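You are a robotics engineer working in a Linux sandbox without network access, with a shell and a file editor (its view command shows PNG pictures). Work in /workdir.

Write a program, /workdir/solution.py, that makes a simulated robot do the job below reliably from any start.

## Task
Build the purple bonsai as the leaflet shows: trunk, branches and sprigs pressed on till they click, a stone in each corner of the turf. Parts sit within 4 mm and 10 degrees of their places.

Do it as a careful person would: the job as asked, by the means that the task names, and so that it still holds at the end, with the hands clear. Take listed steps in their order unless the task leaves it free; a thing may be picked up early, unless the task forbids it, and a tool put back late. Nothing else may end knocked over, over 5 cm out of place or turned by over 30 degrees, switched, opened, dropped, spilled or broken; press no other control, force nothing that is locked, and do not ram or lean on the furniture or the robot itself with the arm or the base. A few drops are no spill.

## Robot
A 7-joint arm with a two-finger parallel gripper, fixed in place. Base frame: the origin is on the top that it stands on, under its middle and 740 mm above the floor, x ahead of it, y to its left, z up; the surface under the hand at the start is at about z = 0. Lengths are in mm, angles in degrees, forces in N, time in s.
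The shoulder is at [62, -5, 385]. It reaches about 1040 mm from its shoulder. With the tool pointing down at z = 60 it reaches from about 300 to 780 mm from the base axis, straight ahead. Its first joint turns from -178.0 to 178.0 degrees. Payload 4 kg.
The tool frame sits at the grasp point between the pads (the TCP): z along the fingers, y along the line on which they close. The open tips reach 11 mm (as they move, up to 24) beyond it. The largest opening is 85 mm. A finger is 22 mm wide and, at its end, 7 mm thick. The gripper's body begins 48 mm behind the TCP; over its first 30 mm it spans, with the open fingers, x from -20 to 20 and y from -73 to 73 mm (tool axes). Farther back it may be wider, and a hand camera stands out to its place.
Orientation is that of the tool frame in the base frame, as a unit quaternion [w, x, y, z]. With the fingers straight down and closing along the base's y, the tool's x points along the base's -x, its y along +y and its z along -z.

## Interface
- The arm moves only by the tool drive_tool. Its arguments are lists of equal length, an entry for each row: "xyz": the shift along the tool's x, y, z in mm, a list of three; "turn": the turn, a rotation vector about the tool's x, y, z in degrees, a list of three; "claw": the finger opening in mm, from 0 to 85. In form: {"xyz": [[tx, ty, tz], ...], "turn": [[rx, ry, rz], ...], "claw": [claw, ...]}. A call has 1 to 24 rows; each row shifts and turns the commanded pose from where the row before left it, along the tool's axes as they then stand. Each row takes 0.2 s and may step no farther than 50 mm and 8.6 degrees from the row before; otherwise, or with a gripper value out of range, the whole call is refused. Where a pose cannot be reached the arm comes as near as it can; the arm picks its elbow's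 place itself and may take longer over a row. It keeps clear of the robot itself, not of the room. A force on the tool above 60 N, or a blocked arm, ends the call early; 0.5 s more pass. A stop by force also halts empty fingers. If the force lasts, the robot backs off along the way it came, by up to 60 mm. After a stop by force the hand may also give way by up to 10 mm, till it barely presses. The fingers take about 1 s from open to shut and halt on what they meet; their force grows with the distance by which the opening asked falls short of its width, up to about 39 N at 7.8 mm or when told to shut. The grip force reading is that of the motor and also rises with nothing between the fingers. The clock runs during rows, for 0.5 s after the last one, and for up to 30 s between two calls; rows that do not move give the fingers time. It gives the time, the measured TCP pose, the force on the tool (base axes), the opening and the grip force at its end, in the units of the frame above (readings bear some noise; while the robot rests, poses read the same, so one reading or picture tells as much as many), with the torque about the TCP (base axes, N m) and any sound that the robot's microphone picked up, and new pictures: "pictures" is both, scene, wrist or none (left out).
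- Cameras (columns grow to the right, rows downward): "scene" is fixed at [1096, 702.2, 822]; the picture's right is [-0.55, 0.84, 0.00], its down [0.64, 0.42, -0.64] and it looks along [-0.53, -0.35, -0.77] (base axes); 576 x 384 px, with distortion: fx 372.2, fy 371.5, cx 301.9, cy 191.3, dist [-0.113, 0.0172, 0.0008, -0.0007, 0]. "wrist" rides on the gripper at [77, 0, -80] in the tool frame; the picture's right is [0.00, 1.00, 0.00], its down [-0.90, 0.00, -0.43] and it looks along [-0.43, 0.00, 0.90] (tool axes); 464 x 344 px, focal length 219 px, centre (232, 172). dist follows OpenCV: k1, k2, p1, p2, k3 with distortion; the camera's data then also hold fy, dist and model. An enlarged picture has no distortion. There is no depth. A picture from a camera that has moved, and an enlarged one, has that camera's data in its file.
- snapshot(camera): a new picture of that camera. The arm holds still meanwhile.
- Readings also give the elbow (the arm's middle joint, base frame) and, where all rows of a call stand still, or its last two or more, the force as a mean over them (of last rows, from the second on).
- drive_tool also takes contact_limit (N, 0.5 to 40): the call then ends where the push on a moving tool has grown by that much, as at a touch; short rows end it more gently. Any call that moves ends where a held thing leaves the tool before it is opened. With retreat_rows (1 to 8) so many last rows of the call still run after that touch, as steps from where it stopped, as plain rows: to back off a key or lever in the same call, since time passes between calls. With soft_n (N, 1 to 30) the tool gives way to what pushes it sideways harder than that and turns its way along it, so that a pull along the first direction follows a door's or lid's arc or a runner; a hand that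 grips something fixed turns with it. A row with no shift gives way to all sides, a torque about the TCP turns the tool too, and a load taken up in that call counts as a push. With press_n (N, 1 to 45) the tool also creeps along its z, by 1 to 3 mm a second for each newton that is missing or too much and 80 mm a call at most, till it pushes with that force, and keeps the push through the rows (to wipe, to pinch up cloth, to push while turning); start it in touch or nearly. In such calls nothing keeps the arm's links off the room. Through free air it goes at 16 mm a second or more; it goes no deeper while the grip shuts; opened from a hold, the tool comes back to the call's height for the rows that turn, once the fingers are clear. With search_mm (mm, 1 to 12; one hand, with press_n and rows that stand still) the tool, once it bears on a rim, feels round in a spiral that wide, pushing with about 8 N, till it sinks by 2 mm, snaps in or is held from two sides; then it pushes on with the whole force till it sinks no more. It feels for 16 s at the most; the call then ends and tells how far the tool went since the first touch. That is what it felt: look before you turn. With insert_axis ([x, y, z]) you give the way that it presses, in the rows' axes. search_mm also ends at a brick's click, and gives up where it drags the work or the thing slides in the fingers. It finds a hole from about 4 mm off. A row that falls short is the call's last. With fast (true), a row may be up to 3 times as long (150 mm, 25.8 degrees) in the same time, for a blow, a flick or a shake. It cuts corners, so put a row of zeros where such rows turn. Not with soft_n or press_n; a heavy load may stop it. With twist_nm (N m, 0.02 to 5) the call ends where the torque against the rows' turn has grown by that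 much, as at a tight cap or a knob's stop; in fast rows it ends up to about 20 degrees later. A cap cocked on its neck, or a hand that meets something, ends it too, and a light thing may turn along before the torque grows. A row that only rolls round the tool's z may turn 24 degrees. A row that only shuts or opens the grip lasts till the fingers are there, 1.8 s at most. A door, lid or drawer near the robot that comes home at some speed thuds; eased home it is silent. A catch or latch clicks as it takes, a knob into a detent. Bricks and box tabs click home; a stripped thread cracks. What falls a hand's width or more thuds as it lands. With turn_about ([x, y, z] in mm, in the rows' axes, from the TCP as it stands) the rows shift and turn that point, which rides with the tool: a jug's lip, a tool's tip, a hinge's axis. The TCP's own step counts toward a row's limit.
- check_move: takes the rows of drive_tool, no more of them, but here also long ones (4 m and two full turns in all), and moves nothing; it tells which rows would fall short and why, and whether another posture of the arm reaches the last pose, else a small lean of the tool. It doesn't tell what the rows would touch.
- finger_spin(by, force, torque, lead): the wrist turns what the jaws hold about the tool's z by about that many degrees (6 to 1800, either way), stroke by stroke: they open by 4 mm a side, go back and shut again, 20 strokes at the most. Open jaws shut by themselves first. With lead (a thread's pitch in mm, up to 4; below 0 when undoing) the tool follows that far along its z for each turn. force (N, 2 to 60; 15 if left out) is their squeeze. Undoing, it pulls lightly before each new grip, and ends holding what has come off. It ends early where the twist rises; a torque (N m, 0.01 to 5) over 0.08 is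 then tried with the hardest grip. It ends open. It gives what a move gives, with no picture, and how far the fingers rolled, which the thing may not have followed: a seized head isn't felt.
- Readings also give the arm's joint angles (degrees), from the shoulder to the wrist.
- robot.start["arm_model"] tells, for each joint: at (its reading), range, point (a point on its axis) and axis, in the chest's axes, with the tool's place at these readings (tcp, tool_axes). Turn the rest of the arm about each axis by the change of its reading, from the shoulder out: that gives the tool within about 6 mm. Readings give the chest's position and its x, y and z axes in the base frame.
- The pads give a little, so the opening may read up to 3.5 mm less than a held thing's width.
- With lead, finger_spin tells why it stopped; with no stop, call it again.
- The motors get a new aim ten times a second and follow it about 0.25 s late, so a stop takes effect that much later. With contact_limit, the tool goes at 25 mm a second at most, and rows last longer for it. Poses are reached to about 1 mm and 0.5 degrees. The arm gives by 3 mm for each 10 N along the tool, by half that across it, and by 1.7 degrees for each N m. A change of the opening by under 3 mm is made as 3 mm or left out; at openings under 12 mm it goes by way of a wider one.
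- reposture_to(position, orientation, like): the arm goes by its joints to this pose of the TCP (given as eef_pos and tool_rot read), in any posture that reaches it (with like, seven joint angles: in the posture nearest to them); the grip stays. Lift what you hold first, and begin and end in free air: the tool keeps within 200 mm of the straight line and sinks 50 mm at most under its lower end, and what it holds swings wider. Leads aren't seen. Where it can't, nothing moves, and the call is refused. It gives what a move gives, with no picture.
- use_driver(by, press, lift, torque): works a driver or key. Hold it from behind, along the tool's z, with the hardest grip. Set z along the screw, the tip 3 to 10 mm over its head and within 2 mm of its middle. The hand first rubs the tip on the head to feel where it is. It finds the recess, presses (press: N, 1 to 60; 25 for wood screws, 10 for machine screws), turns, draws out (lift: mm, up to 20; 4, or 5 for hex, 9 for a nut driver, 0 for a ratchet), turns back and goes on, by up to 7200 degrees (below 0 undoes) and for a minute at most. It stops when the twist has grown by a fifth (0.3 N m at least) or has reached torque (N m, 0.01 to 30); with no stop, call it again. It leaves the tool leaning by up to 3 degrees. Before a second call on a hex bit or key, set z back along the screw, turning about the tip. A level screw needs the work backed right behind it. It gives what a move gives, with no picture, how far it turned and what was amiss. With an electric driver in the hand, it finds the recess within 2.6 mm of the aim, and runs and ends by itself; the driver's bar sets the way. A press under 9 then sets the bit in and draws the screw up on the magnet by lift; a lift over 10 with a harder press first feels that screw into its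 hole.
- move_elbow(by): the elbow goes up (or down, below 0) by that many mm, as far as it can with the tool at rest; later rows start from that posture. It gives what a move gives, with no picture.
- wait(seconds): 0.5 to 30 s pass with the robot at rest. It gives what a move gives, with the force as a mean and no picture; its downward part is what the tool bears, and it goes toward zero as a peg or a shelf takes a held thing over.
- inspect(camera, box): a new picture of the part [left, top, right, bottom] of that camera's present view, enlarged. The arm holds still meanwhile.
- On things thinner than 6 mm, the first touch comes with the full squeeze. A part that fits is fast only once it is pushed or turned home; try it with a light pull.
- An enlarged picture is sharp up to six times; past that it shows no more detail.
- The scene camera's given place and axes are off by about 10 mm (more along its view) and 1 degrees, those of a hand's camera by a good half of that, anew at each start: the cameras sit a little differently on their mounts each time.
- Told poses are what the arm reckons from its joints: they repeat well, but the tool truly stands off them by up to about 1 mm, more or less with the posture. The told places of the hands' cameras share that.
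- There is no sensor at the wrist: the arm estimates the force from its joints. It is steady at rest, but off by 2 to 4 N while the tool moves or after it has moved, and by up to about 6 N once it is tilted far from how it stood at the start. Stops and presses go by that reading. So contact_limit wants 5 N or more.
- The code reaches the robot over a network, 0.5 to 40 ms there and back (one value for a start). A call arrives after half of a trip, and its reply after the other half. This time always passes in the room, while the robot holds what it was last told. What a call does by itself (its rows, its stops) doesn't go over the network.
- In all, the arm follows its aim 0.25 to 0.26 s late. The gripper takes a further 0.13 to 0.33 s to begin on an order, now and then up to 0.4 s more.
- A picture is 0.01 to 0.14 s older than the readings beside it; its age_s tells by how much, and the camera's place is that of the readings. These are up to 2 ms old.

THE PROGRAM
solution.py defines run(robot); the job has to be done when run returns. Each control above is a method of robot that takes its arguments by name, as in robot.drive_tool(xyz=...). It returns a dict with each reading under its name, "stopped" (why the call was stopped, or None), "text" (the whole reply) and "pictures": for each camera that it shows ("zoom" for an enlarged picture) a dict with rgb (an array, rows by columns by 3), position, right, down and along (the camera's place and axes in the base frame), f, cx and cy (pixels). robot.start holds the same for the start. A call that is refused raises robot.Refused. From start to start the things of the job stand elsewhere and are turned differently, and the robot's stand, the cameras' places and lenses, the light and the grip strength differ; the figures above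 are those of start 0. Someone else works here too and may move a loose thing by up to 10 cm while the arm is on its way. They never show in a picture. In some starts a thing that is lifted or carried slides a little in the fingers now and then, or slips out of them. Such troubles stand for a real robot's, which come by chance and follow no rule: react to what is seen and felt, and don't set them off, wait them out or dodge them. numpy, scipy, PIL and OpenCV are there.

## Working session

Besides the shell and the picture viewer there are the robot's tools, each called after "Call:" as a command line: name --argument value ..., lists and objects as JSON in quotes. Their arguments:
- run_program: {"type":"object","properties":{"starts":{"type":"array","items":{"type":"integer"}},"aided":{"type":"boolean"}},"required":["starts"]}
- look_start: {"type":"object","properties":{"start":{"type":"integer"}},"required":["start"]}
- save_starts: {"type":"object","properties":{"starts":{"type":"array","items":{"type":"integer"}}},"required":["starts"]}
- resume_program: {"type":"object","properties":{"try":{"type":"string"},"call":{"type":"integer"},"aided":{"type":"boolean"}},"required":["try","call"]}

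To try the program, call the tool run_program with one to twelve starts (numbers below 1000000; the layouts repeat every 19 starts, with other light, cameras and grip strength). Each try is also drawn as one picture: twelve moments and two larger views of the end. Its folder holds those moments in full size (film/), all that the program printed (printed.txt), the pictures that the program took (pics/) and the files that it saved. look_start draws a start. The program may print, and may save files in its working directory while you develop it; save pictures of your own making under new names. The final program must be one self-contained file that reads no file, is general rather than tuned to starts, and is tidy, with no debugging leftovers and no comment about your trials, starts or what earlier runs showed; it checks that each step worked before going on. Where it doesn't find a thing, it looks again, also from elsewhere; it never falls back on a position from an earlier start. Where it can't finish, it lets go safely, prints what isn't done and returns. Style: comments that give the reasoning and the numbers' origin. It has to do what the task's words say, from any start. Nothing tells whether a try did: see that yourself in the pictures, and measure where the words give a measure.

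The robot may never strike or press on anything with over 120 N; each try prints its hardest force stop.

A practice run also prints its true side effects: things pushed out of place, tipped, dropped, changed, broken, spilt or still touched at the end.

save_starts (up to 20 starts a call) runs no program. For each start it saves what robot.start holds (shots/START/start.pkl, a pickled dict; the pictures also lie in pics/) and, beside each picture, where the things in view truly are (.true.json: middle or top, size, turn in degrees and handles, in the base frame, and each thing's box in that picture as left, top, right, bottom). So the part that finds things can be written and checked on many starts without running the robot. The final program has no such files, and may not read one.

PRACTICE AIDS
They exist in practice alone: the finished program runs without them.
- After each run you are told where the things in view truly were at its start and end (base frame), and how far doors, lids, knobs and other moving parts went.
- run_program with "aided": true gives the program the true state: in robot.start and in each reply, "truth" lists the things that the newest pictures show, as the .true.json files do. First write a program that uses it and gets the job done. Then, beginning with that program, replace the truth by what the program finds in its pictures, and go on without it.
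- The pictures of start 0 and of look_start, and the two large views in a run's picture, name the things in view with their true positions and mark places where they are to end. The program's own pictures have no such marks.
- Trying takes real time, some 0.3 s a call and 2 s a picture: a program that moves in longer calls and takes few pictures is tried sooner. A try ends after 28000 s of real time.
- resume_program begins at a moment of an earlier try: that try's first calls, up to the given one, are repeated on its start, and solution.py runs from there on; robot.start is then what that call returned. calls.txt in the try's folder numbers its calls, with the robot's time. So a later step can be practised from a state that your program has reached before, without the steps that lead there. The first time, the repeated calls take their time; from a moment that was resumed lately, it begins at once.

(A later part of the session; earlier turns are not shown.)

Call:
run_program --starts '[100,101,102,103,104,105]'

```text
start 100: the program ran to its end; ended at 1796 s after 1161 calls; force stops 0; side effects: none; picture: runs/039_start100/film.png
truly, at the start (base frame, mm): tree planter middle [536.0, -228.0, 41.0], turned 119.0 degrees; marble stone middle [731.0, -210.0, 10.0], turned 103.0 degrees; marble stone middle [351.0, -240.0, 10.0], turned 115.0 degrees; marble stone middle [565.0, -43.0, 10.0], turned -154.0 degrees; marble stone middle [690.0, -164.0, 10.0], turned -90.0 degrees; wrapped trunk middle [822.0, -583.0, 35.0], turned -73.0 degrees; long branch middle [800.0, -441.0, 50.0], turned 121.0 degrees; short branch middle [940.0, -411.0, 33.0], turned -171.0 degrees; forked branch middle [636.0, -541.0, 20.0], turned 52.0 degrees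; round sprig middle [524.0, 137.0, 21.0], turned 39.0 degrees; round sprig middle [384.0, 253.0, 21.0], turned -156.0 degrees; round sprig middle [396.0, 127.0, 35.0], turned 97.0 degrees; round sprig middle [633.0, 30.0, 21.0], turned -23.0 degrees; round sprig middle [442.0, -109.0, 21.0], turned -26.0 degrees; round sprig middle [515.0, 5.0, 21.0], turned 81.0 degrees; round sprig middle [686.0, -38.0, 21.0], turned 79.0 degrees
truly, at the end (base frame, mm): tree planter middle [536.0, -228.0, 41.0], turned 119.0 degrees; marble stone middle [601.0, -277.0, 66.0], turned 120.0 degrees; marble stone middle [471.0, -181.0, 66.0], turned 123.0 degrees; marble stone middle [530.0, -148.0, 66.0], turned 120.0 degrees; marble stone middle [543.0, -309.0, 66.0], turned 121.0 degrees; wrapped trunk middle [526.0, -244.0, 153.0], turned 119.0 degrees; long branch middle [585.0, -313.0, 163.0], turned 120.0 degrees; short branch middle [501.0, -166.0, 182.0], turned 120.0 degrees; forked branch middle [477.0, -277.0, 203.0], turned 120.0 degrees; round sprig middle [530.0, -149.0, 231.0], turned 42.0 degrees; round sprig middle [444.0, -296.0, 240.0], turned 165.0 degrees; round sprig middle [619.0, -304.0, 213.0], turned -14.0 degrees; round sprig middle [465.0, -248.0, 259.0], turned 8.0 degrees; round sprig middle [611.0, -359.0, 201.0], turned -48.0 degrees; round sprig middle [499.0, -300.0, 255.0], turned -4.0 degrees; round sprig middle [479.0, -128.0, 218.0], turned -4.0 degrees
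The bonsai is built.

start 101: the program ran to its end; ended at 2684 s after 1567 calls; force stops 1, the hardest at 62 N; side effects: none; picture: runs/039_start101/film.png
truly, at the start (base frame, mm): tree planter middle [537.0, -198.0, 41.0], turned 135.0 degrees; marble stone middle [496.0, -11.0, 10.0], turned 170.0 degrees; marble stone middle [641.0, -94.0, 10.0], turned 35.0 degrees; marble stone middle [407.0, -282.0, 10.0], turned 3.0 degrees; marble stone middle [588.0, -54.0, 10.0], turned 151.0 degrees; wrapped trunk middle [813.0, -563.0, 43.0], turned -160.0 degrees; long branch middle [815.0, -431.0, 50.0], turned 125.0 degrees; short branch middle [905.0, -298.0, 33.0], turned 167.0 degrees; forked branch middle [607.0, -412.0, 25.0], turned 12.0 degrees; round sprig middle [401.0, -97.0, 21.0], turned 109.0 degrees; round sprig middle [544.0, 57.0, 21.0], turned -31.0 degrees; round sprig middle [426.0, 243.0, 21.0], turned 59.0 degrees; round sprig middle [443.0, 47.0, 35.0], turned -13.0 degrees; round sprig middle [363.0, 260.0, 21.0], turned 161.0 degrees; round sprig middle [226.0, -81.0, 21.0], turned 80.0 degrees; round sprig middle [322.0, 6.0, 36.0], turned -40.0 degrees
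truly, at the end (base frame, mm): tree planter middle [456.0, -88.0, 41.0], turned 138.0 degrees; marble stone middle [487.0, -52.0, 69.0], turned 134.0 degrees; marble stone middle [489.0, -176.0, 66.0], turned -34.0 degrees; marble stone middle [469.0, -147.0, 66.0], turned 107.0 degrees; marble stone middle [429.0, -110.0, 66.0], turned 16.0 degrees; wrapped trunk middle [452.0, -106.0, 153.0], turned 138.0 degrees; long branch middle [529.0, -152.0, 163.0], turned 138.0 degrees; short branch middle [402.0, -40.0, 182.0], turned 139.0 degrees; forked branch middle [416.0, -153.0, 203.0], turned 139.0 degrees; round sprig middle [425.0, -14.0, 231.0], turned -30.0 degrees; round sprig middle [472.0, -85.0, 260.0], turned 28.0 degrees; round sprig middle [391.0, -182.0, 240.0], turned 94.0 degrees; round sprig middle [559.0, -133.0, 213.0], turned -6.0 degrees; round sprig middle [444.0, -168.0, 255.0], turned -14.0 degrees; round sprig middle [568.0, -187.0, 201.0], turned 123.0 degrees; round sprig middle [510.0, -181.0, 219.0], turned 156.0 degrees
The bonsai is built.

start 102: the program ran to its end; ended at 1792 s after 1160 calls; force stops 0; side effects: none; picture: runs/039_start102/film.png
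truly, at the start (base frame, mm): tree planter middle [527.0, 196.0, 41.0], turned -180.0 degrees; marble stone middle [524.0, 310.0, 10.0], turned -151.0 degrees; marble stone middle [637.0, 57.0, 10.0], turned -100.0 degrees; marble stone middle [495.0, 53.0, 10.0], turned 151.0 degrees; marble stone middle [410.0, 348.0, 10.0], turned 126.0 degrees; wrapped trunk middle [811.0, 309.0, 44.0], turned 11.0 degrees; long branch middle [786.0, 196.0, 32.0], turned 180.0 degrees; short branch middle [976.0, 281.0, 30.0], turned -23.0 degrees; forked branch middle [890.0, -6.0, 23.0], turned -129.0 degrees; round sprig middle [399.0, 136.0, 21.0], turned -163.0 degrees; round sprig middle [377.0, 316.0, 21.0], turned -9.0 degrees; round sprig middle [167.0, 371.0, 21.0], turned -154.0 degrees; round sprig middle [56.0, 366.0, 21.0], turned -68.0 degrees; round sprig middle [496.0, 402.0, 21.0], turned -133.0 degrees; round sprig middle [226.0, 226.0, 35.0], turned 55.0 degrees; round sprig middle [322.0, 201.0, 35.0], turned 165.0 degrees
truly, at the end (base frame, mm): tree planter middle [527.0, 196.0, 41.0], turned -180.0 degrees; marble stone middle [453.0, 161.0, 66.0], turned 177.0 degrees; marble stone middle [600.0, 230.0, 66.0], turned -179.0 degrees; marble stone middle [601.0, 164.0, 66.0], turned -178.0 degrees; marble stone middle [454.0, 228.0, 66.0], turned -180.0 degrees; wrapped trunk middle [536.0, 179.0, 153.0], turned -180.0 degrees; long branch middle [625.0, 197.0, 163.0], turned 180.0 degrees; short branch middle [456.0, 196.0, 182.0], turned -180.0 degrees; forked branch middle [541.0, 121.0, 203.0], turned -180.0 degrees; round sprig middle [453.0, 162.0, 237.0], turned 7.0 degrees; round sprig middle [510.0, 124.0, 259.0], turned 139.0 degrees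; round sprig middle [537.0, 208.0, 260.0], turned 177.0 degrees; round sprig middle [572.0, 128.0, 255.0], turned 3.0 degrees; round sprig middle [541.0, 82.0, 240.0], turned -143.0 degrees; round sprig middle [629.0, 163.0, 219.0], turned -148.0 degrees; round sprig middle [634.0, 231.0, 213.0], turned 47.0 degrees
The bonsai is built.

start 103: the program ran to its end; ended at 1908 s after 1182 calls; force stops 0; side effects: none; picture: runs/039_start103/film.png
truly, at the start (base frame, mm): tree planter middle [526.0, 238.0, 41.0], turned 176.0 degrees; marble stone middle [363.0, 219.0, 10.0], turned 6.0 degrees; marble stone middle [621.0, 119.0, 10.0], turned 16.0 degrees; marble stone middle [504.0, 354.0, 10.0], turned 73.0 degrees; marble stone middle [409.0, 420.0, 10.0], turned 39.0 degrees; wrapped trunk middle [936.0, 177.0, 46.0], turned -130.0 degrees; long branch middle [861.0, 288.0, 50.0], turned -166.0 degrees; short branch middle [754.0, 442.0, 21.0], turned -11.0 degrees; forked branch middle [720.0, 249.0, 23.0], turned 96.0 degrees; round sprig middle [364.0, 329.0, 21.0], turned -26.0 degrees; round sprig middle [303.0, 464.0, 21.0], turned 63.0 degrees; round sprig middle [247.0, 244.0, 35.0], turned 37.0 degrees; round sprig middle [49.0, 328.0, 21.0], turned 152.0 degrees; round sprig middle [249.0, 89.0, 21.0], turned 22.0 degrees; round sprig middle [68.0, 420.0, 21.0], turned -146.0 degrees; round sprig middle [503.0, 91.0, 21.0], turned -165.0 degrees
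truly, at the end (base frame, mm): tree planter middle [526.0, 238.0, 41.0], turned 176.0 degrees; marble stone middle [455.0, 276.0, 66.0], turned 175.0 degrees; marble stone middle [451.0, 208.0, 66.0], turned 174.0 degrees; marble stone middle [602.0, 266.0, 66.0], turned 177.0 degrees; marble stone middle [598.0, 199.0, 66.0], turned 176.0 degrees; wrapped trunk middle [534.0, 220.0, 153.0], turned 176.0 degrees; long branch middle [624.0, 231.0, 163.0], turned 176.0 degrees; short branch middle [455.0, 242.0, 182.0], turned 177.0 degrees; forked branch middle [535.0, 161.0, 203.0], turned 177.0 degrees; round sprig middle [450.0, 208.0, 237.0], turned 174.0 degrees; round sprig middle [533.0, 123.0, 240.0], turned -142.0 degrees; round sprig middle [566.0, 167.0, 255.0], turned 165.0 degrees; round sprig middle [504.0, 166.0, 259.0], turned 68.0 degrees; round sprig middle [626.0, 197.0, 219.0], turned -144.0 degrees; round sprig middle [676.0, 228.0, 201.0], turned 159.0 degrees; round sprig middle [456.0, 276.0, 231.0], turned 40.0 degrees
The bonsai is built.

start 104: the program ran to its end; ended at 2176 s after 1395 calls; force stops 0; side effects: none; picture: runs/039_start104/film.png
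truly, at the start (base frame, mm): tree planter middle [427.0, 259.0, 41.0], turned -98.0 degrees; marble stone middle [564.0, 176.0, 10.0], turned -146.0 degrees; marble stone middle [511.0, 90.0, 10.0], turned 83.0 degrees; marble stone middle [629.0, 171.0, 10.0], turned -109.0 degrees; marble stone middle [557.0, 430.0, 10.0], turned -120.0 degrees; wrapped trunk middle [1019.0, 82.0, 40.0], turned 115.0 degrees; long branch middle [884.0, 158.0, 50.0], turned 168.0 degrees; short branch middle [879.0, 310.0, 33.0], turned -160.0 degrees; forked branch middle [733.0, 28.0, 25.0], turned 142.0 degrees; round sprig middle [201.0, 103.0, 21.0], turned 100.0 degrees; round sprig middle [108.0, 451.0, 21.0], turned -49.0 degrees; round sprig middle [143.0, 232.0, 35.0], turned 180.0 degrees; round sprig middle [186.0, 327.0, 35.0], turned 71.0 degrees; round sprig middle [257.0, 73.0, 21.0], turned -168.0 degrees; round sprig middle [75.0, 355.0, 35.0], turned 81.0 degrees; round sprig middle [389.0, 442.0, 21.0], turned 65.0 degrees
truly, at the end (base frame, mm): tree planter middle [427.0, 259.0, 41.0], turned -98.0 degrees; marble stone middle [471.0, 328.0, 66.0], turned -101.0 degrees; marble stone middle [450.0, 182.0, 66.0], turned -105.0 degrees; marble stone middle [404.0, 338.0, 66.0], turned -101.0 degrees; marble stone middle [383.0, 191.0, 66.0], turned -102.0 degrees; wrapped trunk middle [445.0, 266.0, 153.0], turned -99.0 degrees; long branch middle [441.0, 356.0, 163.0], turned -99.0 degrees; short branch middle [417.0, 188.0, 182.0], turned -97.0 degrees; forked branch middle [503.0, 261.0, 203.0], turned -98.0 degrees; round sprig middle [383.0, 192.0, 231.0], turned -46.0 degrees; round sprig middle [416.0, 271.0, 260.0], turned 35.0 degrees; round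 sprig middle [476.0, 355.0, 219.0], turned 54.0 degrees; round sprig middle [541.0, 256.0, 240.0], turned -161.0 degrees; round sprig middle [409.0, 370.0, 213.0], turned 75.0 degrees; round sprig middle [496.0, 231.0, 259.0], turned -167.0 degrees; round sprig middle [449.0, 407.0, 201.0], turned 79.0 degrees
The bonsai is built.

start 105: the program ran to its end; ended at 2100 s after 1315 calls; force stops 0; side effects: none; picture: runs/039_start105/film.png
truly, at the start (base frame, mm): tree planter middle [520.0, 140.0, 41.0], turned 180.0 degrees; marble stone middle [603.0, -2.0, 10.0], turned -165.0 degrees; marble stone middle [485.0, -7.0, 10.0], turned -69.0 degrees; marble stone middle [534.0, 348.0, 10.0], turned 99.0 degrees; marble stone middle [556.0, 291.0, 10.0], turned -142.0 degrees; wrapped trunk middle [929.0, 325.0, 45.0], turned 122.0 degrees; long branch middle [769.0, 81.0, 32.0], turned -58.0 degrees; short branch middle [764.0, 344.0, 32.0], turned 73.0 degrees; forked branch middle [639.0, 305.0, 20.0], turned 84.0 degrees; round sprig middle [418.0, 355.0, 21.0], turned -20.0 degrees; round sprig middle [355.0, 181.0, 21.0], turned -45.0 degrees; round sprig middle [139.0, 363.0, 21.0], turned -19.0 degrees; round sprig middle [468.0, 263.0, 21.0], turned -55.0 degrees; round sprig middle [302.0, 358.0, 21.0], turned -72.0 degrees; round sprig middle [63.0, 229.0, 30.0], turned -92.0 degrees; round sprig middle [258.0, -17.0, 21.0], turned -85.0 degrees
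truly, at the end (base frame, mm): tree planter middle [520.0, 140.0, 41.0], turned 180.0 degrees; marble stone middle [447.0, 106.0, 66.0], turned -177.0 degrees; marble stone middle [447.0, 174.0, 66.0], turned -176.0 degrees; marble stone middle [593.0, 173.0, 66.0], turned -178.0 degrees; wrapped trunk middle [529.0, 123.0, 153.0], turned 179.0 degrees; long branch middle [618.0, 138.0, 163.0], turned 179.0 degrees; short branch middle [448.0, 141.0, 182.0], turned 180.0 degrees; forked branch middle [532.0, 64.0, 203.0], turned -180.0 degrees; round sprig middle [530.0, 152.0, 260.0], turned 38.0 degrees; round sprig middle [446.0, 107.0, 237.0], turned 113.0 degrees; round sprig middle [670.0, 137.0, 201.0], turned 17.0 degrees; round sprig middle [628.0, 172.0, 213.0], turned 11.0 degrees; round sprig middle [501.0, 68.0, 259.0], turned 160.0 degrees; round sprig middle [621.0, 104.0, 219.0], turned 112.0 degrees; round sprig middle [404.0, 141.0, 218.0], turned 67.0 degrees; round sprig middle [533.0, 26.0, 240.0], turned -154.0 degrees
The bonsai is built.
```

```bash
cd /workdir && ls runs/039_start101 && cat runs/039_start101/printed.txt && ls runs/039_start101/film && head -5 runs/039_start101/calls.txt && ls runs/039_start101/pics | wc -l && ls runs/039_start101/pics | head -5
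```

```text
calls.txt
film
film.png
pics
printed.txt
solution.py
The bonsai is built.
00_0s.png
01_47s.png
02_155s.png
03_245s.png
04_381s.png
05_599s.png
06_936s.png
07_1156s.png
08_1424s.png
09_1757s.png
10_2406s.png
11_2684s.png
1 1.6 s drive_tool
2 3.7 s reposture_to
3 5.5 s reposture_to
4 6.6 s wait
5 6.6 s snapshot
620
000_scene.json
000_scene.png
000_wrist.json
000_wrist.png
006_wrist.json
```

View /workdir/runs/039_start101/film.png

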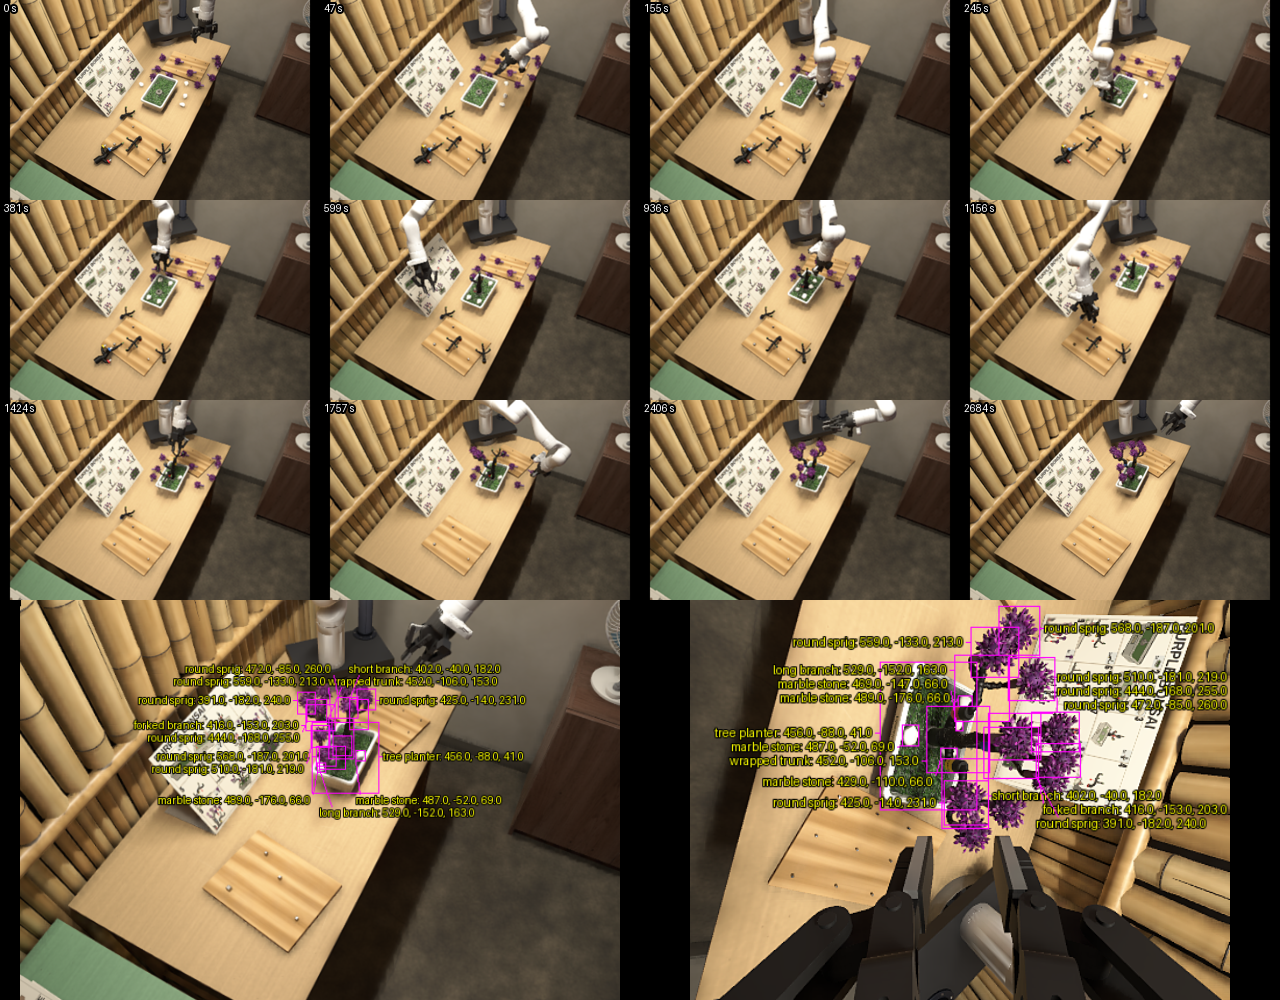

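```bash
cd /workdir && awk '$2>520 && $2<1160' runs/039_start101/calls.txt | awk '{printf "%s:%s:%s ", $1,$2,substr($4,1,3)}' | fold -w 220; echo; ls runs/039_start101/pics/*.png | sed 's/.*\///' | awk -F_ '$1>300 && $1<700' | tr '\n' ' '; cat runs/039_start101/pics/006_wrist.json
```

```text
322:522.0:rep 323:524.3:rep 324:525.3:wai 325:525.4:ins 326:527.6:rep 327:530.0:rep 328:531.0:wai 329:531.0:ins 330:534.0:rep 331:537.0:rep 332:539.9:rep 333:541.0:wai 334:541.0:ins 335:541.1:ins 336:541.1:ins 337:566.5:
rep 338:568.4:rep 339:569.4:wai 340:569.4:ins 341:571.7:rep 342:574.0:rep 343:576.3:rep 344:577.3:wai 345:577.4:ins 346:578.9:rep 347:580.5:rep 348:581.9:rep 349:583.0:wai 350:583.0:ins 351:583.0:ins 352:583.1:ins 353:58
5.2:rep 354:587.5:rep 355:589.6:rep 356:591.8:rep 357:592.8:wai 358:592.9:ins 359:595.9:rep 360:598.9:rep 361:601.8:rep 362:602.8:wai 363:602.9:ins 364:605.2:rep 365:607.5:rep 366:609.8:rep 367:610.8:wai 368:610.8:ins 36
9:610.9:ins 370:610.9:ins 371:635.8:rep 372:637.9:rep 373:638.9:wai 374:638.9:ins 375:640.8:rep 376:642.7:rep 377:643.8:wai 378:643.8:ins 379:645.4:rep 380:647.0:rep 381:648.6:rep 382:649.6:wai 383:649.6:ins 384:649.7:in
s 385:649.7:ins 386:651.9:rep 387:654.1:rep 388:656.1:rep 389:659.0:rep 390:660.1:wai 391:660.1:ins 392:663.1:rep 393:666.2:rep 394:669.9:rep 395:671.0:wai 396:671.0:ins 397:673.3:rep 398:675.6:rep 399:677.9:rep 400:678.
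9:wai 401:679.0:ins 402:679.0:ins 403:679.1:ins 404:705.5:rep 405:707.7:rep 406:708.7:wai 407:708.8:ins 408:710.7:rep 409:712.6:rep 410:713.6:wai 411:713.6:ins 412:715.2:rep 413:716.9:rep 414:718.4:rep 415:719.4:wai 416:
719.4:ins 417:719.5:ins 418:719.5:ins 419:721.7:rep 420:724.0:rep 421:726.1:rep 422:728.4:rep 423:729.4:wai 424:729.5:ins 425:732.5:rep 426:735.4:rep 427:738.4:rep 428:739.4:wai 429:739.5:ins 430:741.7:rep 431:744.0:rep 
432:746.3:rep 433:747.4:wai 434:747.4:ins 435:747.4:ins 436:747.5:ins 437:774.0:rep 438:776.1:rep 439:777.1:wai 440:777.1:ins 441:779.1:rep 442:780.9:rep 443:782.0:wai 444:782.0:ins 445:783.6:rep 446:785.3:rep 447:786.8:
rep 448:787.8:wai 449:787.9:ins 450:787.9:ins 451:788.0:ins 452:790.1:rep 453:792.3:rep 454:794.5:rep 455:796.8:rep 456:797.8:wai 457:797.9:ins 458:800.9:rep 459:803.9:rep 460:806.8:rep 461:807.9:wai 462:807.9:ins 463:81
0.2:rep 464:812.5:rep 465:814.8:rep 466:815.8:wai 467:815.8:ins 468:815.9:ins 469:816.0:ins 470:842.1:rep 471:843.9:rep 472:844.9:wai 473:845.0:ins 474:847.4:rep 475:849.7:rep 476:852.1:rep 477:853.1:wai 478:853.2:ins 47
9:856.0:rep 480:858.9:rep 481:861.8:rep 482:864.7:rep 483:865.8:wai 484:865.8:ins 485:868.8:rep 486:871.4:rep 487:874.0:rep 488:876.6:rep 489:879.2:rep 490:880.2:wai 491:880.3:ins 492:883.1:rep 493:885.9:rep 494:888.6:re
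p 495:889.7:wai 496:889.7:ins 497:892.5:rep 498:895.2:rep 499:897.8:rep 500:900.5:rep 501:903.2:rep 502:904.2:wai 503:904.2:ins 504:906.6:rep 505:908.9:rep 506:911.1:rep 507:912.1:wai 508:912.2:ins 509:914.9:rep 510:917.
4:rep 511:920.0:rep 512:922.6:rep 513:923.6:wai 514:923.7:ins 515:925.6:rep 516:927.3:rep 517:928.3:wai 518:928.4:ins 519:931.1:rep 520:932.7:rep 521:933.7:wai 522:935.0:rep 523:936.1:wai 524:936.1:ins 525:938.6:rep 526:
939.7:wai 527:939.7:ins 528:942.5:rep 529:944.9:rep 530:945.9:wai 531:946.0:ins 532:949.1:rep 533:951.9:rep 534:954.7:rep 535:955.8:wai 536:955.8:ins 537:959.0:rep 538:961.8:rep 539:964.6:rep 540:965.6:wai 541:965.6:ins 
542:967.7:rep 543:969.7:rep 544:970.8:wai 545:970.8:ins 546:973.7:rep 547:976.3:rep 548:979.0:rep 549:981.6:rep 550:982.6:wai 551:982.6:ins 552:985.8:rep 553:988.6:rep 554:989.6:wai 555:989.6:ins 556:991.9:rep 557:992.9:
wai 558:992.9:ins 559:995.2:rep 560:997.5:rep 561:998.6:wai 562:998.6:ins 563:1001.5:rep 564:1004.3:rep 565:1007.1:rep 566:1009.9:rep 567:1012.7:rep 568:1015.5:rep 569:1016.6:wai 570:1016.6:ins 571:1016.6:ins 572:1016.7:
ins 573:1018.8:rep 574:1020.9:rep 575:1021.9:wai 576:1021.9:ins 577:1024.7:rep 578:1027.4:rep 579:1030.0:rep 580:1031.0:wai 581:1031.0:ins 582:1034.0:rep 583:1036.7:rep 584:1039.6:rep 585:1042.4:rep 586:1043.4:wai 587:10
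43.4:ins 588:1043.5:ins 589:1043.5:ins 590:1067.9:rep 591:1068.9:wai 592:1069.0:ins 593:1070.8:rep 594:1072.3:rep 595:1073.9:rep 596:1074.9:wai 597:1074.9:ins 598:1079.8:dri 599:1081.5:rep 600:1083.3:rep 601:1085.1:rep 6
02:1086.1:wai 603:1086.2:ins 604:1087.7:dri 605:1090.0:dri 606:1091.3:dri 607:1092.4:wai 608:1094.7:dri 609:1095.8:wai 610:1095.8:ins 611:1097.6:ins 612:1098.5:rep 613:1099.6:wai 614:1099.6:ins 615:1102.6:dri 616:1102.6:
ins 617:1102.7:ins 618:1104.1:dri 619:1107.9:dri 620:1108.9:wai 621:1110.2:dri 622:1111.6:dri 623:1112.9:dri 624:1113.9:dri 625:1115.7:dri 626:1117.9:dri 627:1119.2:dri 628:1120.3:wai 629:1121.6:dri 630:1122.8:rep 631:11
23.8:wai 632:1123.8:ins 633:1125.0:rep 634:1126.7:rep 635:1128.3:rep 636:1129.9:rep 637:1130.9:wai 638:1131.0:ins 639:1131.2:ins 640:1133.7:rep 641:1135.5:rep 642:1137.4:rep 643:1138.5:wai 644:1138.5:ins 645:1141.2:rep 6
46:1143.9:rep 647:1146.6:rep 648:1149.3:rep 649:1150.3:wai 650:1150.3:ins 651:1156.3:dri 652:1158.7:rep 
302_zoom.png 307_zoom.png 314_zoom.png 315_zoom.png 323_zoom.png 325_zoom.png 326_zoom.png 336_zoom.png 340_zoom.png 345_zoom.png 350_zoom.png 354_zoom.png 359_zoom.png 360_zoom.png 361_zoom.png 366_zoom.png 371_zoom.png 376_zoom.png 377_zoom.png 378_zoom.png 383_zoom.png 388_zoom.png 393_zoom.png 394_zoom.png 395_zoom.png 401_zoom.png 407_zoom.png 412_zoom.png 413_zoom.png 414_zoom.png 419_zoom.png 423_zoom.png 428_zoom.png 429_zoom.png 430_zoom.png 436_zoom.png 442_zoom.png 447_zoom.png 448_zoom.png 449_zoom.png 454_zoom.png 458_zoom.png 463_zoom.png 464_zoom.png 465_zoom.png 471_zoom.png 476_zoom.png 482_zoom.png 483_zoom.png 484_zoom.png 488_zoom.png 492_zoom.png 498_zoom.png 499_zoom.png 500_zoom.png 506_zoom.png 511_zoom.png 516_zoom.png 517_zoom.png 518_zoom.png 523_zoom.png 528_zoom.png 534_zoom.png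 541_zoom.png 547_zoom.png 554_zoom.png 559_zoom.png 565_zoom.png 569_zoom.png 576_zoom.png 579_zoom.png 583_zoom.png 588_zoom.png 593_zoom.png 597_zoom.png 603_zoom.png 608_zoom.png 611_zoom.png 615_zoom.png 623_zoom.png 624_zoom.png 625_zoom.png 629_zoom.png 634_zoom.png 641_zoom.png 642_zoom.png 643_zoom.png 646_zoom.png 651_zoom.png 657_zoom.png 665_zoom.png 666_zoom.png 669_zoom.png 671_zoom.png 672_zoom.png 687_zoom.png 693_zoom.png 694_zoom.png 699_zoom.png {"position": [517.4, -80.0, 435.8], "right": [0.8785, 0.4778, 0.006], "down": [0.4027, -0.7472, 0.5288], "along": [0.2571, -0.4622, -0.8487], "f": 219.1, "cx": 232.0, "cy": 172.0, "age_s": 0.108}
```

```bash
cd /workdir && cat > tmp/cs.py <<'EOF'
import sys,glob,cv2,numpy as np,os
R=glob.glob('/workdir/runs/'+sys.argv[1]+'*')[0]
fs=sorted(glob.glob(R+'/pics/*.png'),key=lambda f:int(os.path.basename(f).split('_')[0]))
calls=[l.split() for l in open(R+'/calls.txt') if l[0].isdigit()]
pc=[c for c in calls if c[3] in('inspect','snapshot')]
fs=[f for f in fs if not os.path.basename(f).startswith('000')]
assert len(fs)==len(pc),(len(fs),len(pc))
a=sys.argv[2:]
if a[0]=='t': sel=[k for k,c in enumerate(pc) if float(a[1])<=float(c[1])<=float(a[2])][::int(a[3]) if len(a)>3 else 1]
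else: sel=[k for k,c in enumerate(pc) if c[0] in a]
W=int(os.environ.get('W',310)); H=W*3//4; cols=1560//W
tiles=[]
for k in sel:
    im=cv2.resize(cv2.imread(fs[k]),(W,H),interpolation=cv2.INTER_AREA); cv2.putText(im,f'{pc[k][0]} {float(pc[k][1]):.0f}s',(3,15),0,0.5,(0,255,255),2); tiles.append(im)
cols=min(cols,len(tiles))
while len(tiles)%cols: tiles.append(np.zeros((H,W,3),np.uint8))
cv2.imwrite('/workdir/tmp/a.png',np.vstack([np.hstack(tiles[i:i+cols]) for i in range(0,len(tiles),cols)])); print(len(sel))
EOF
W=256 python tmp/cs.py 039_start101 t 400 615; awk '$2>380 && $2<525' runs/039_start101/calls.txt | awk '{printf "%s:%s:%s ", $1,$2,substr($4,1,3)}' | fold -w 220
```

```text
32
236:380.6:dri 237:381.9:dri 238:383.0:wai 239:384.3:dri 240:386.1:rep 241:387.1:wai 242:387.2:ins 243:389.6:rep 244:392.1:rep 245:394.6:rep 246:397.0:rep 247:398.1:wai 248:398.1:ins 249:401.4:rep 250:403.9:rep 251:406.1:
rep 252:407.1:wai 253:407.2:ins 254:410.1:rep 255:412.9:rep 256:415.7:rep 257:418.6:rep 258:421.4:rep 259:422.5:wai 260:422.5:ins 261:426.5:rep 262:428.9:rep 263:429.9:wai 264:430.0:ins 265:432.0:dri 266:435.0:rep 267:43
7.9:rep 268:438.9:wai 269:438.9:ins 270:440.5:dri 271:442.8:dri 272:444.1:dri 273:445.2:wai 274:447.5:dri 275:448.6:wai 276:448.6:ins 277:448.7:ins 278:449.7:rep 279:452.1:rep 280:454.5:rep 281:456.9:rep 282:459.3:rep 28
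3:460.3:wai 284:460.3:ins 285:461.5:dri 286:461.6:ins 287:461.6:ins 288:463.0:dri 289:465.1:dri 290:466.4:dri 291:467.4:wai 292:469.6:dri 293:472.5:rep 294:475.4:rep 295:476.4:wai 296:476.4:ins 297:479.4:rep 298:482.4:re
p 299:483.4:wai 300:483.4:ins 301:485.7:rep 302:487.9:rep 303:490.2:rep 304:491.2:wai 305:491.2:ins 306:502.6:rep 307:505.1:rep 308:506.2:wai 309:506.2:ins 310:508.2:rep 311:510.1:rep 312:511.1:wai 313:511.2:ins 314:512.
7:rep 315:514.4:rep 316:515.9:rep 317:517.0:wai 318:517.0:ins 319:517.1:ins 320:517.1:ins 321:519.5:rep 322:522.0:rep 323:524.3:rep 
```

View /workdir/tmp/a.png

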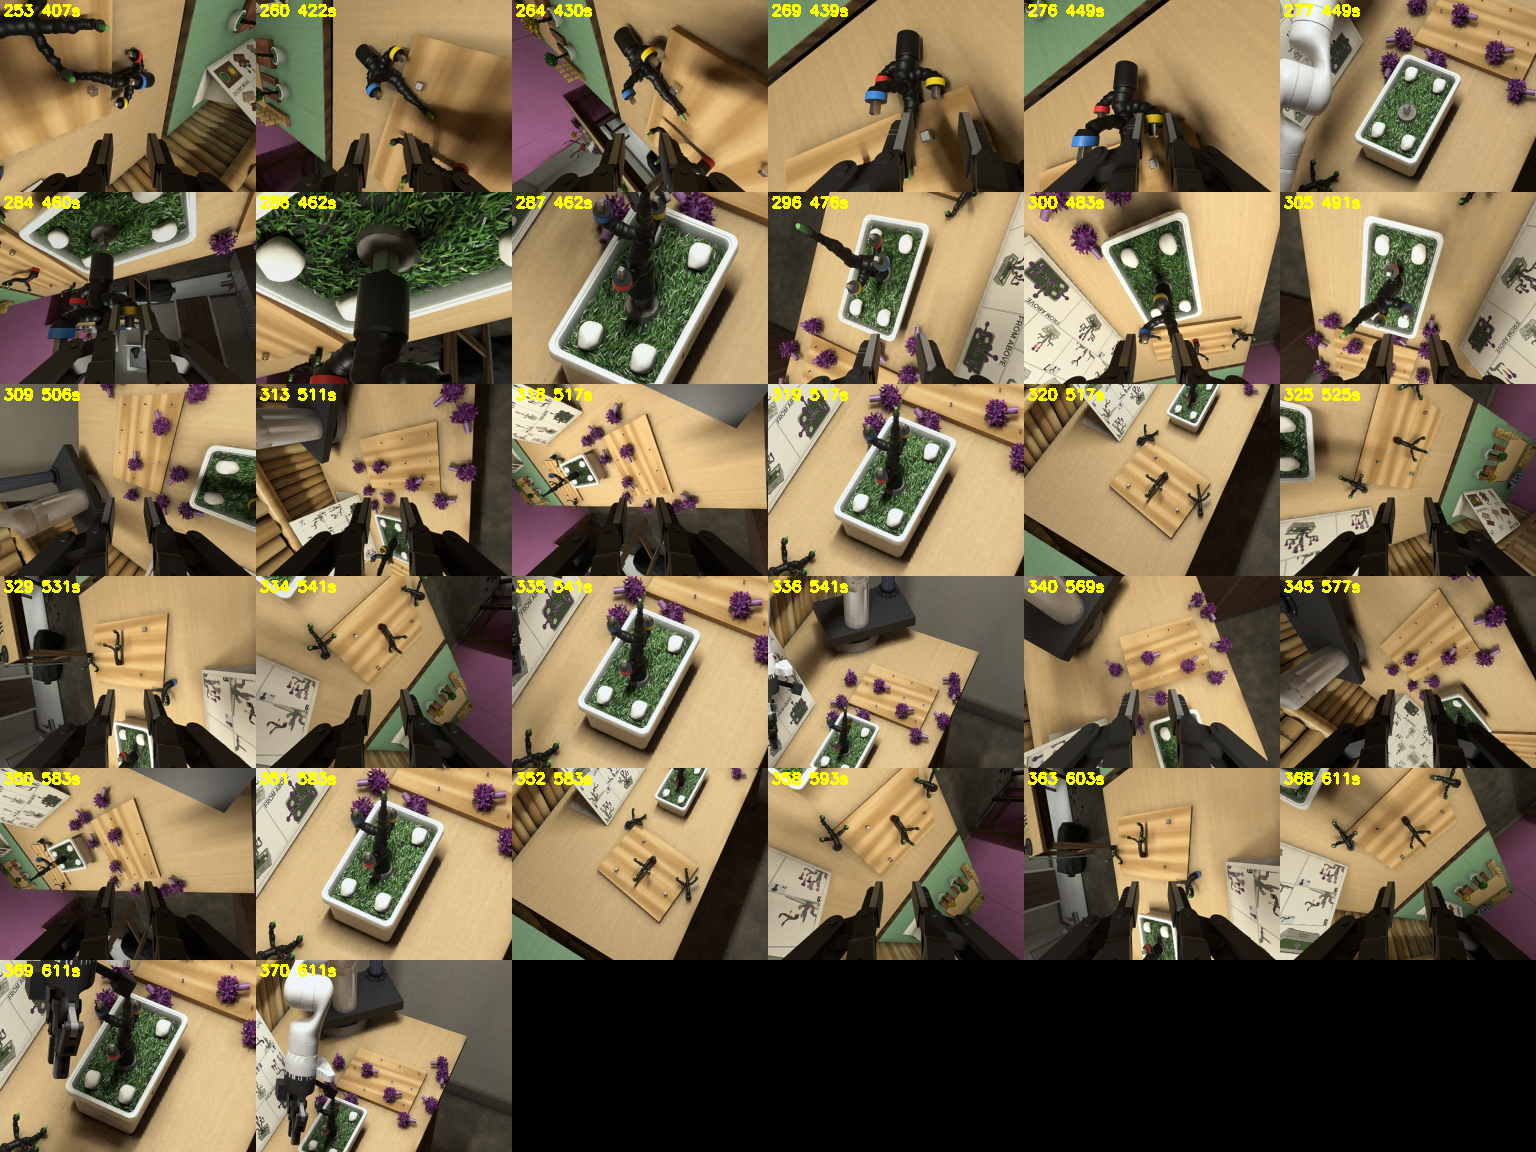

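```bash
cd /workdir && W=256 python tmp/cs.py 039_start101 t 840 1160
```

```text
40
```

View /workdir/tmp/a.png

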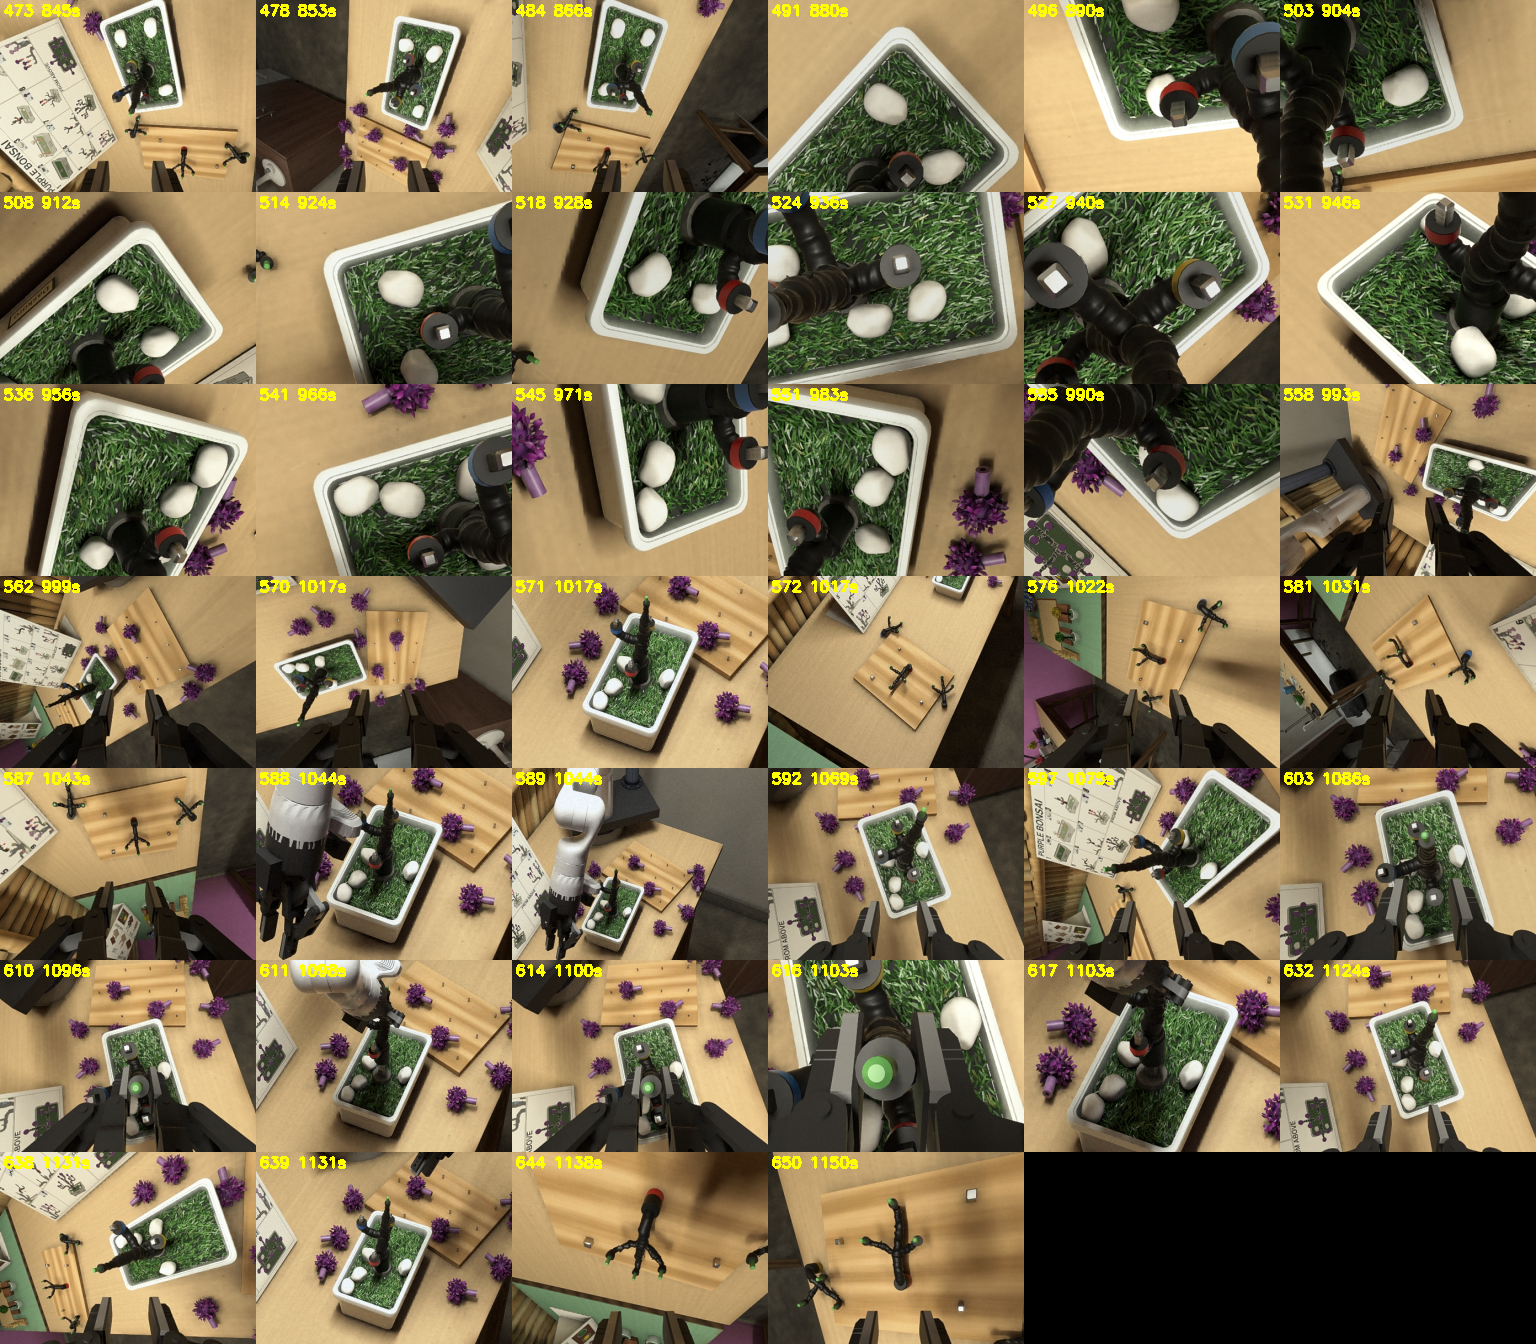

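```bash
cd /workdir && W=310 python tmp/cs.py 039_start101 t 2440 2700; tail -5 runs/039_start101/calls.txt
```

```text
23
1559 2677.1 s reposture_to
1560 2678.1 s wait
1561 2678.2 s inspect
1562 2681.2 s reposture_to
1563 2683.9 s reposture_to
```

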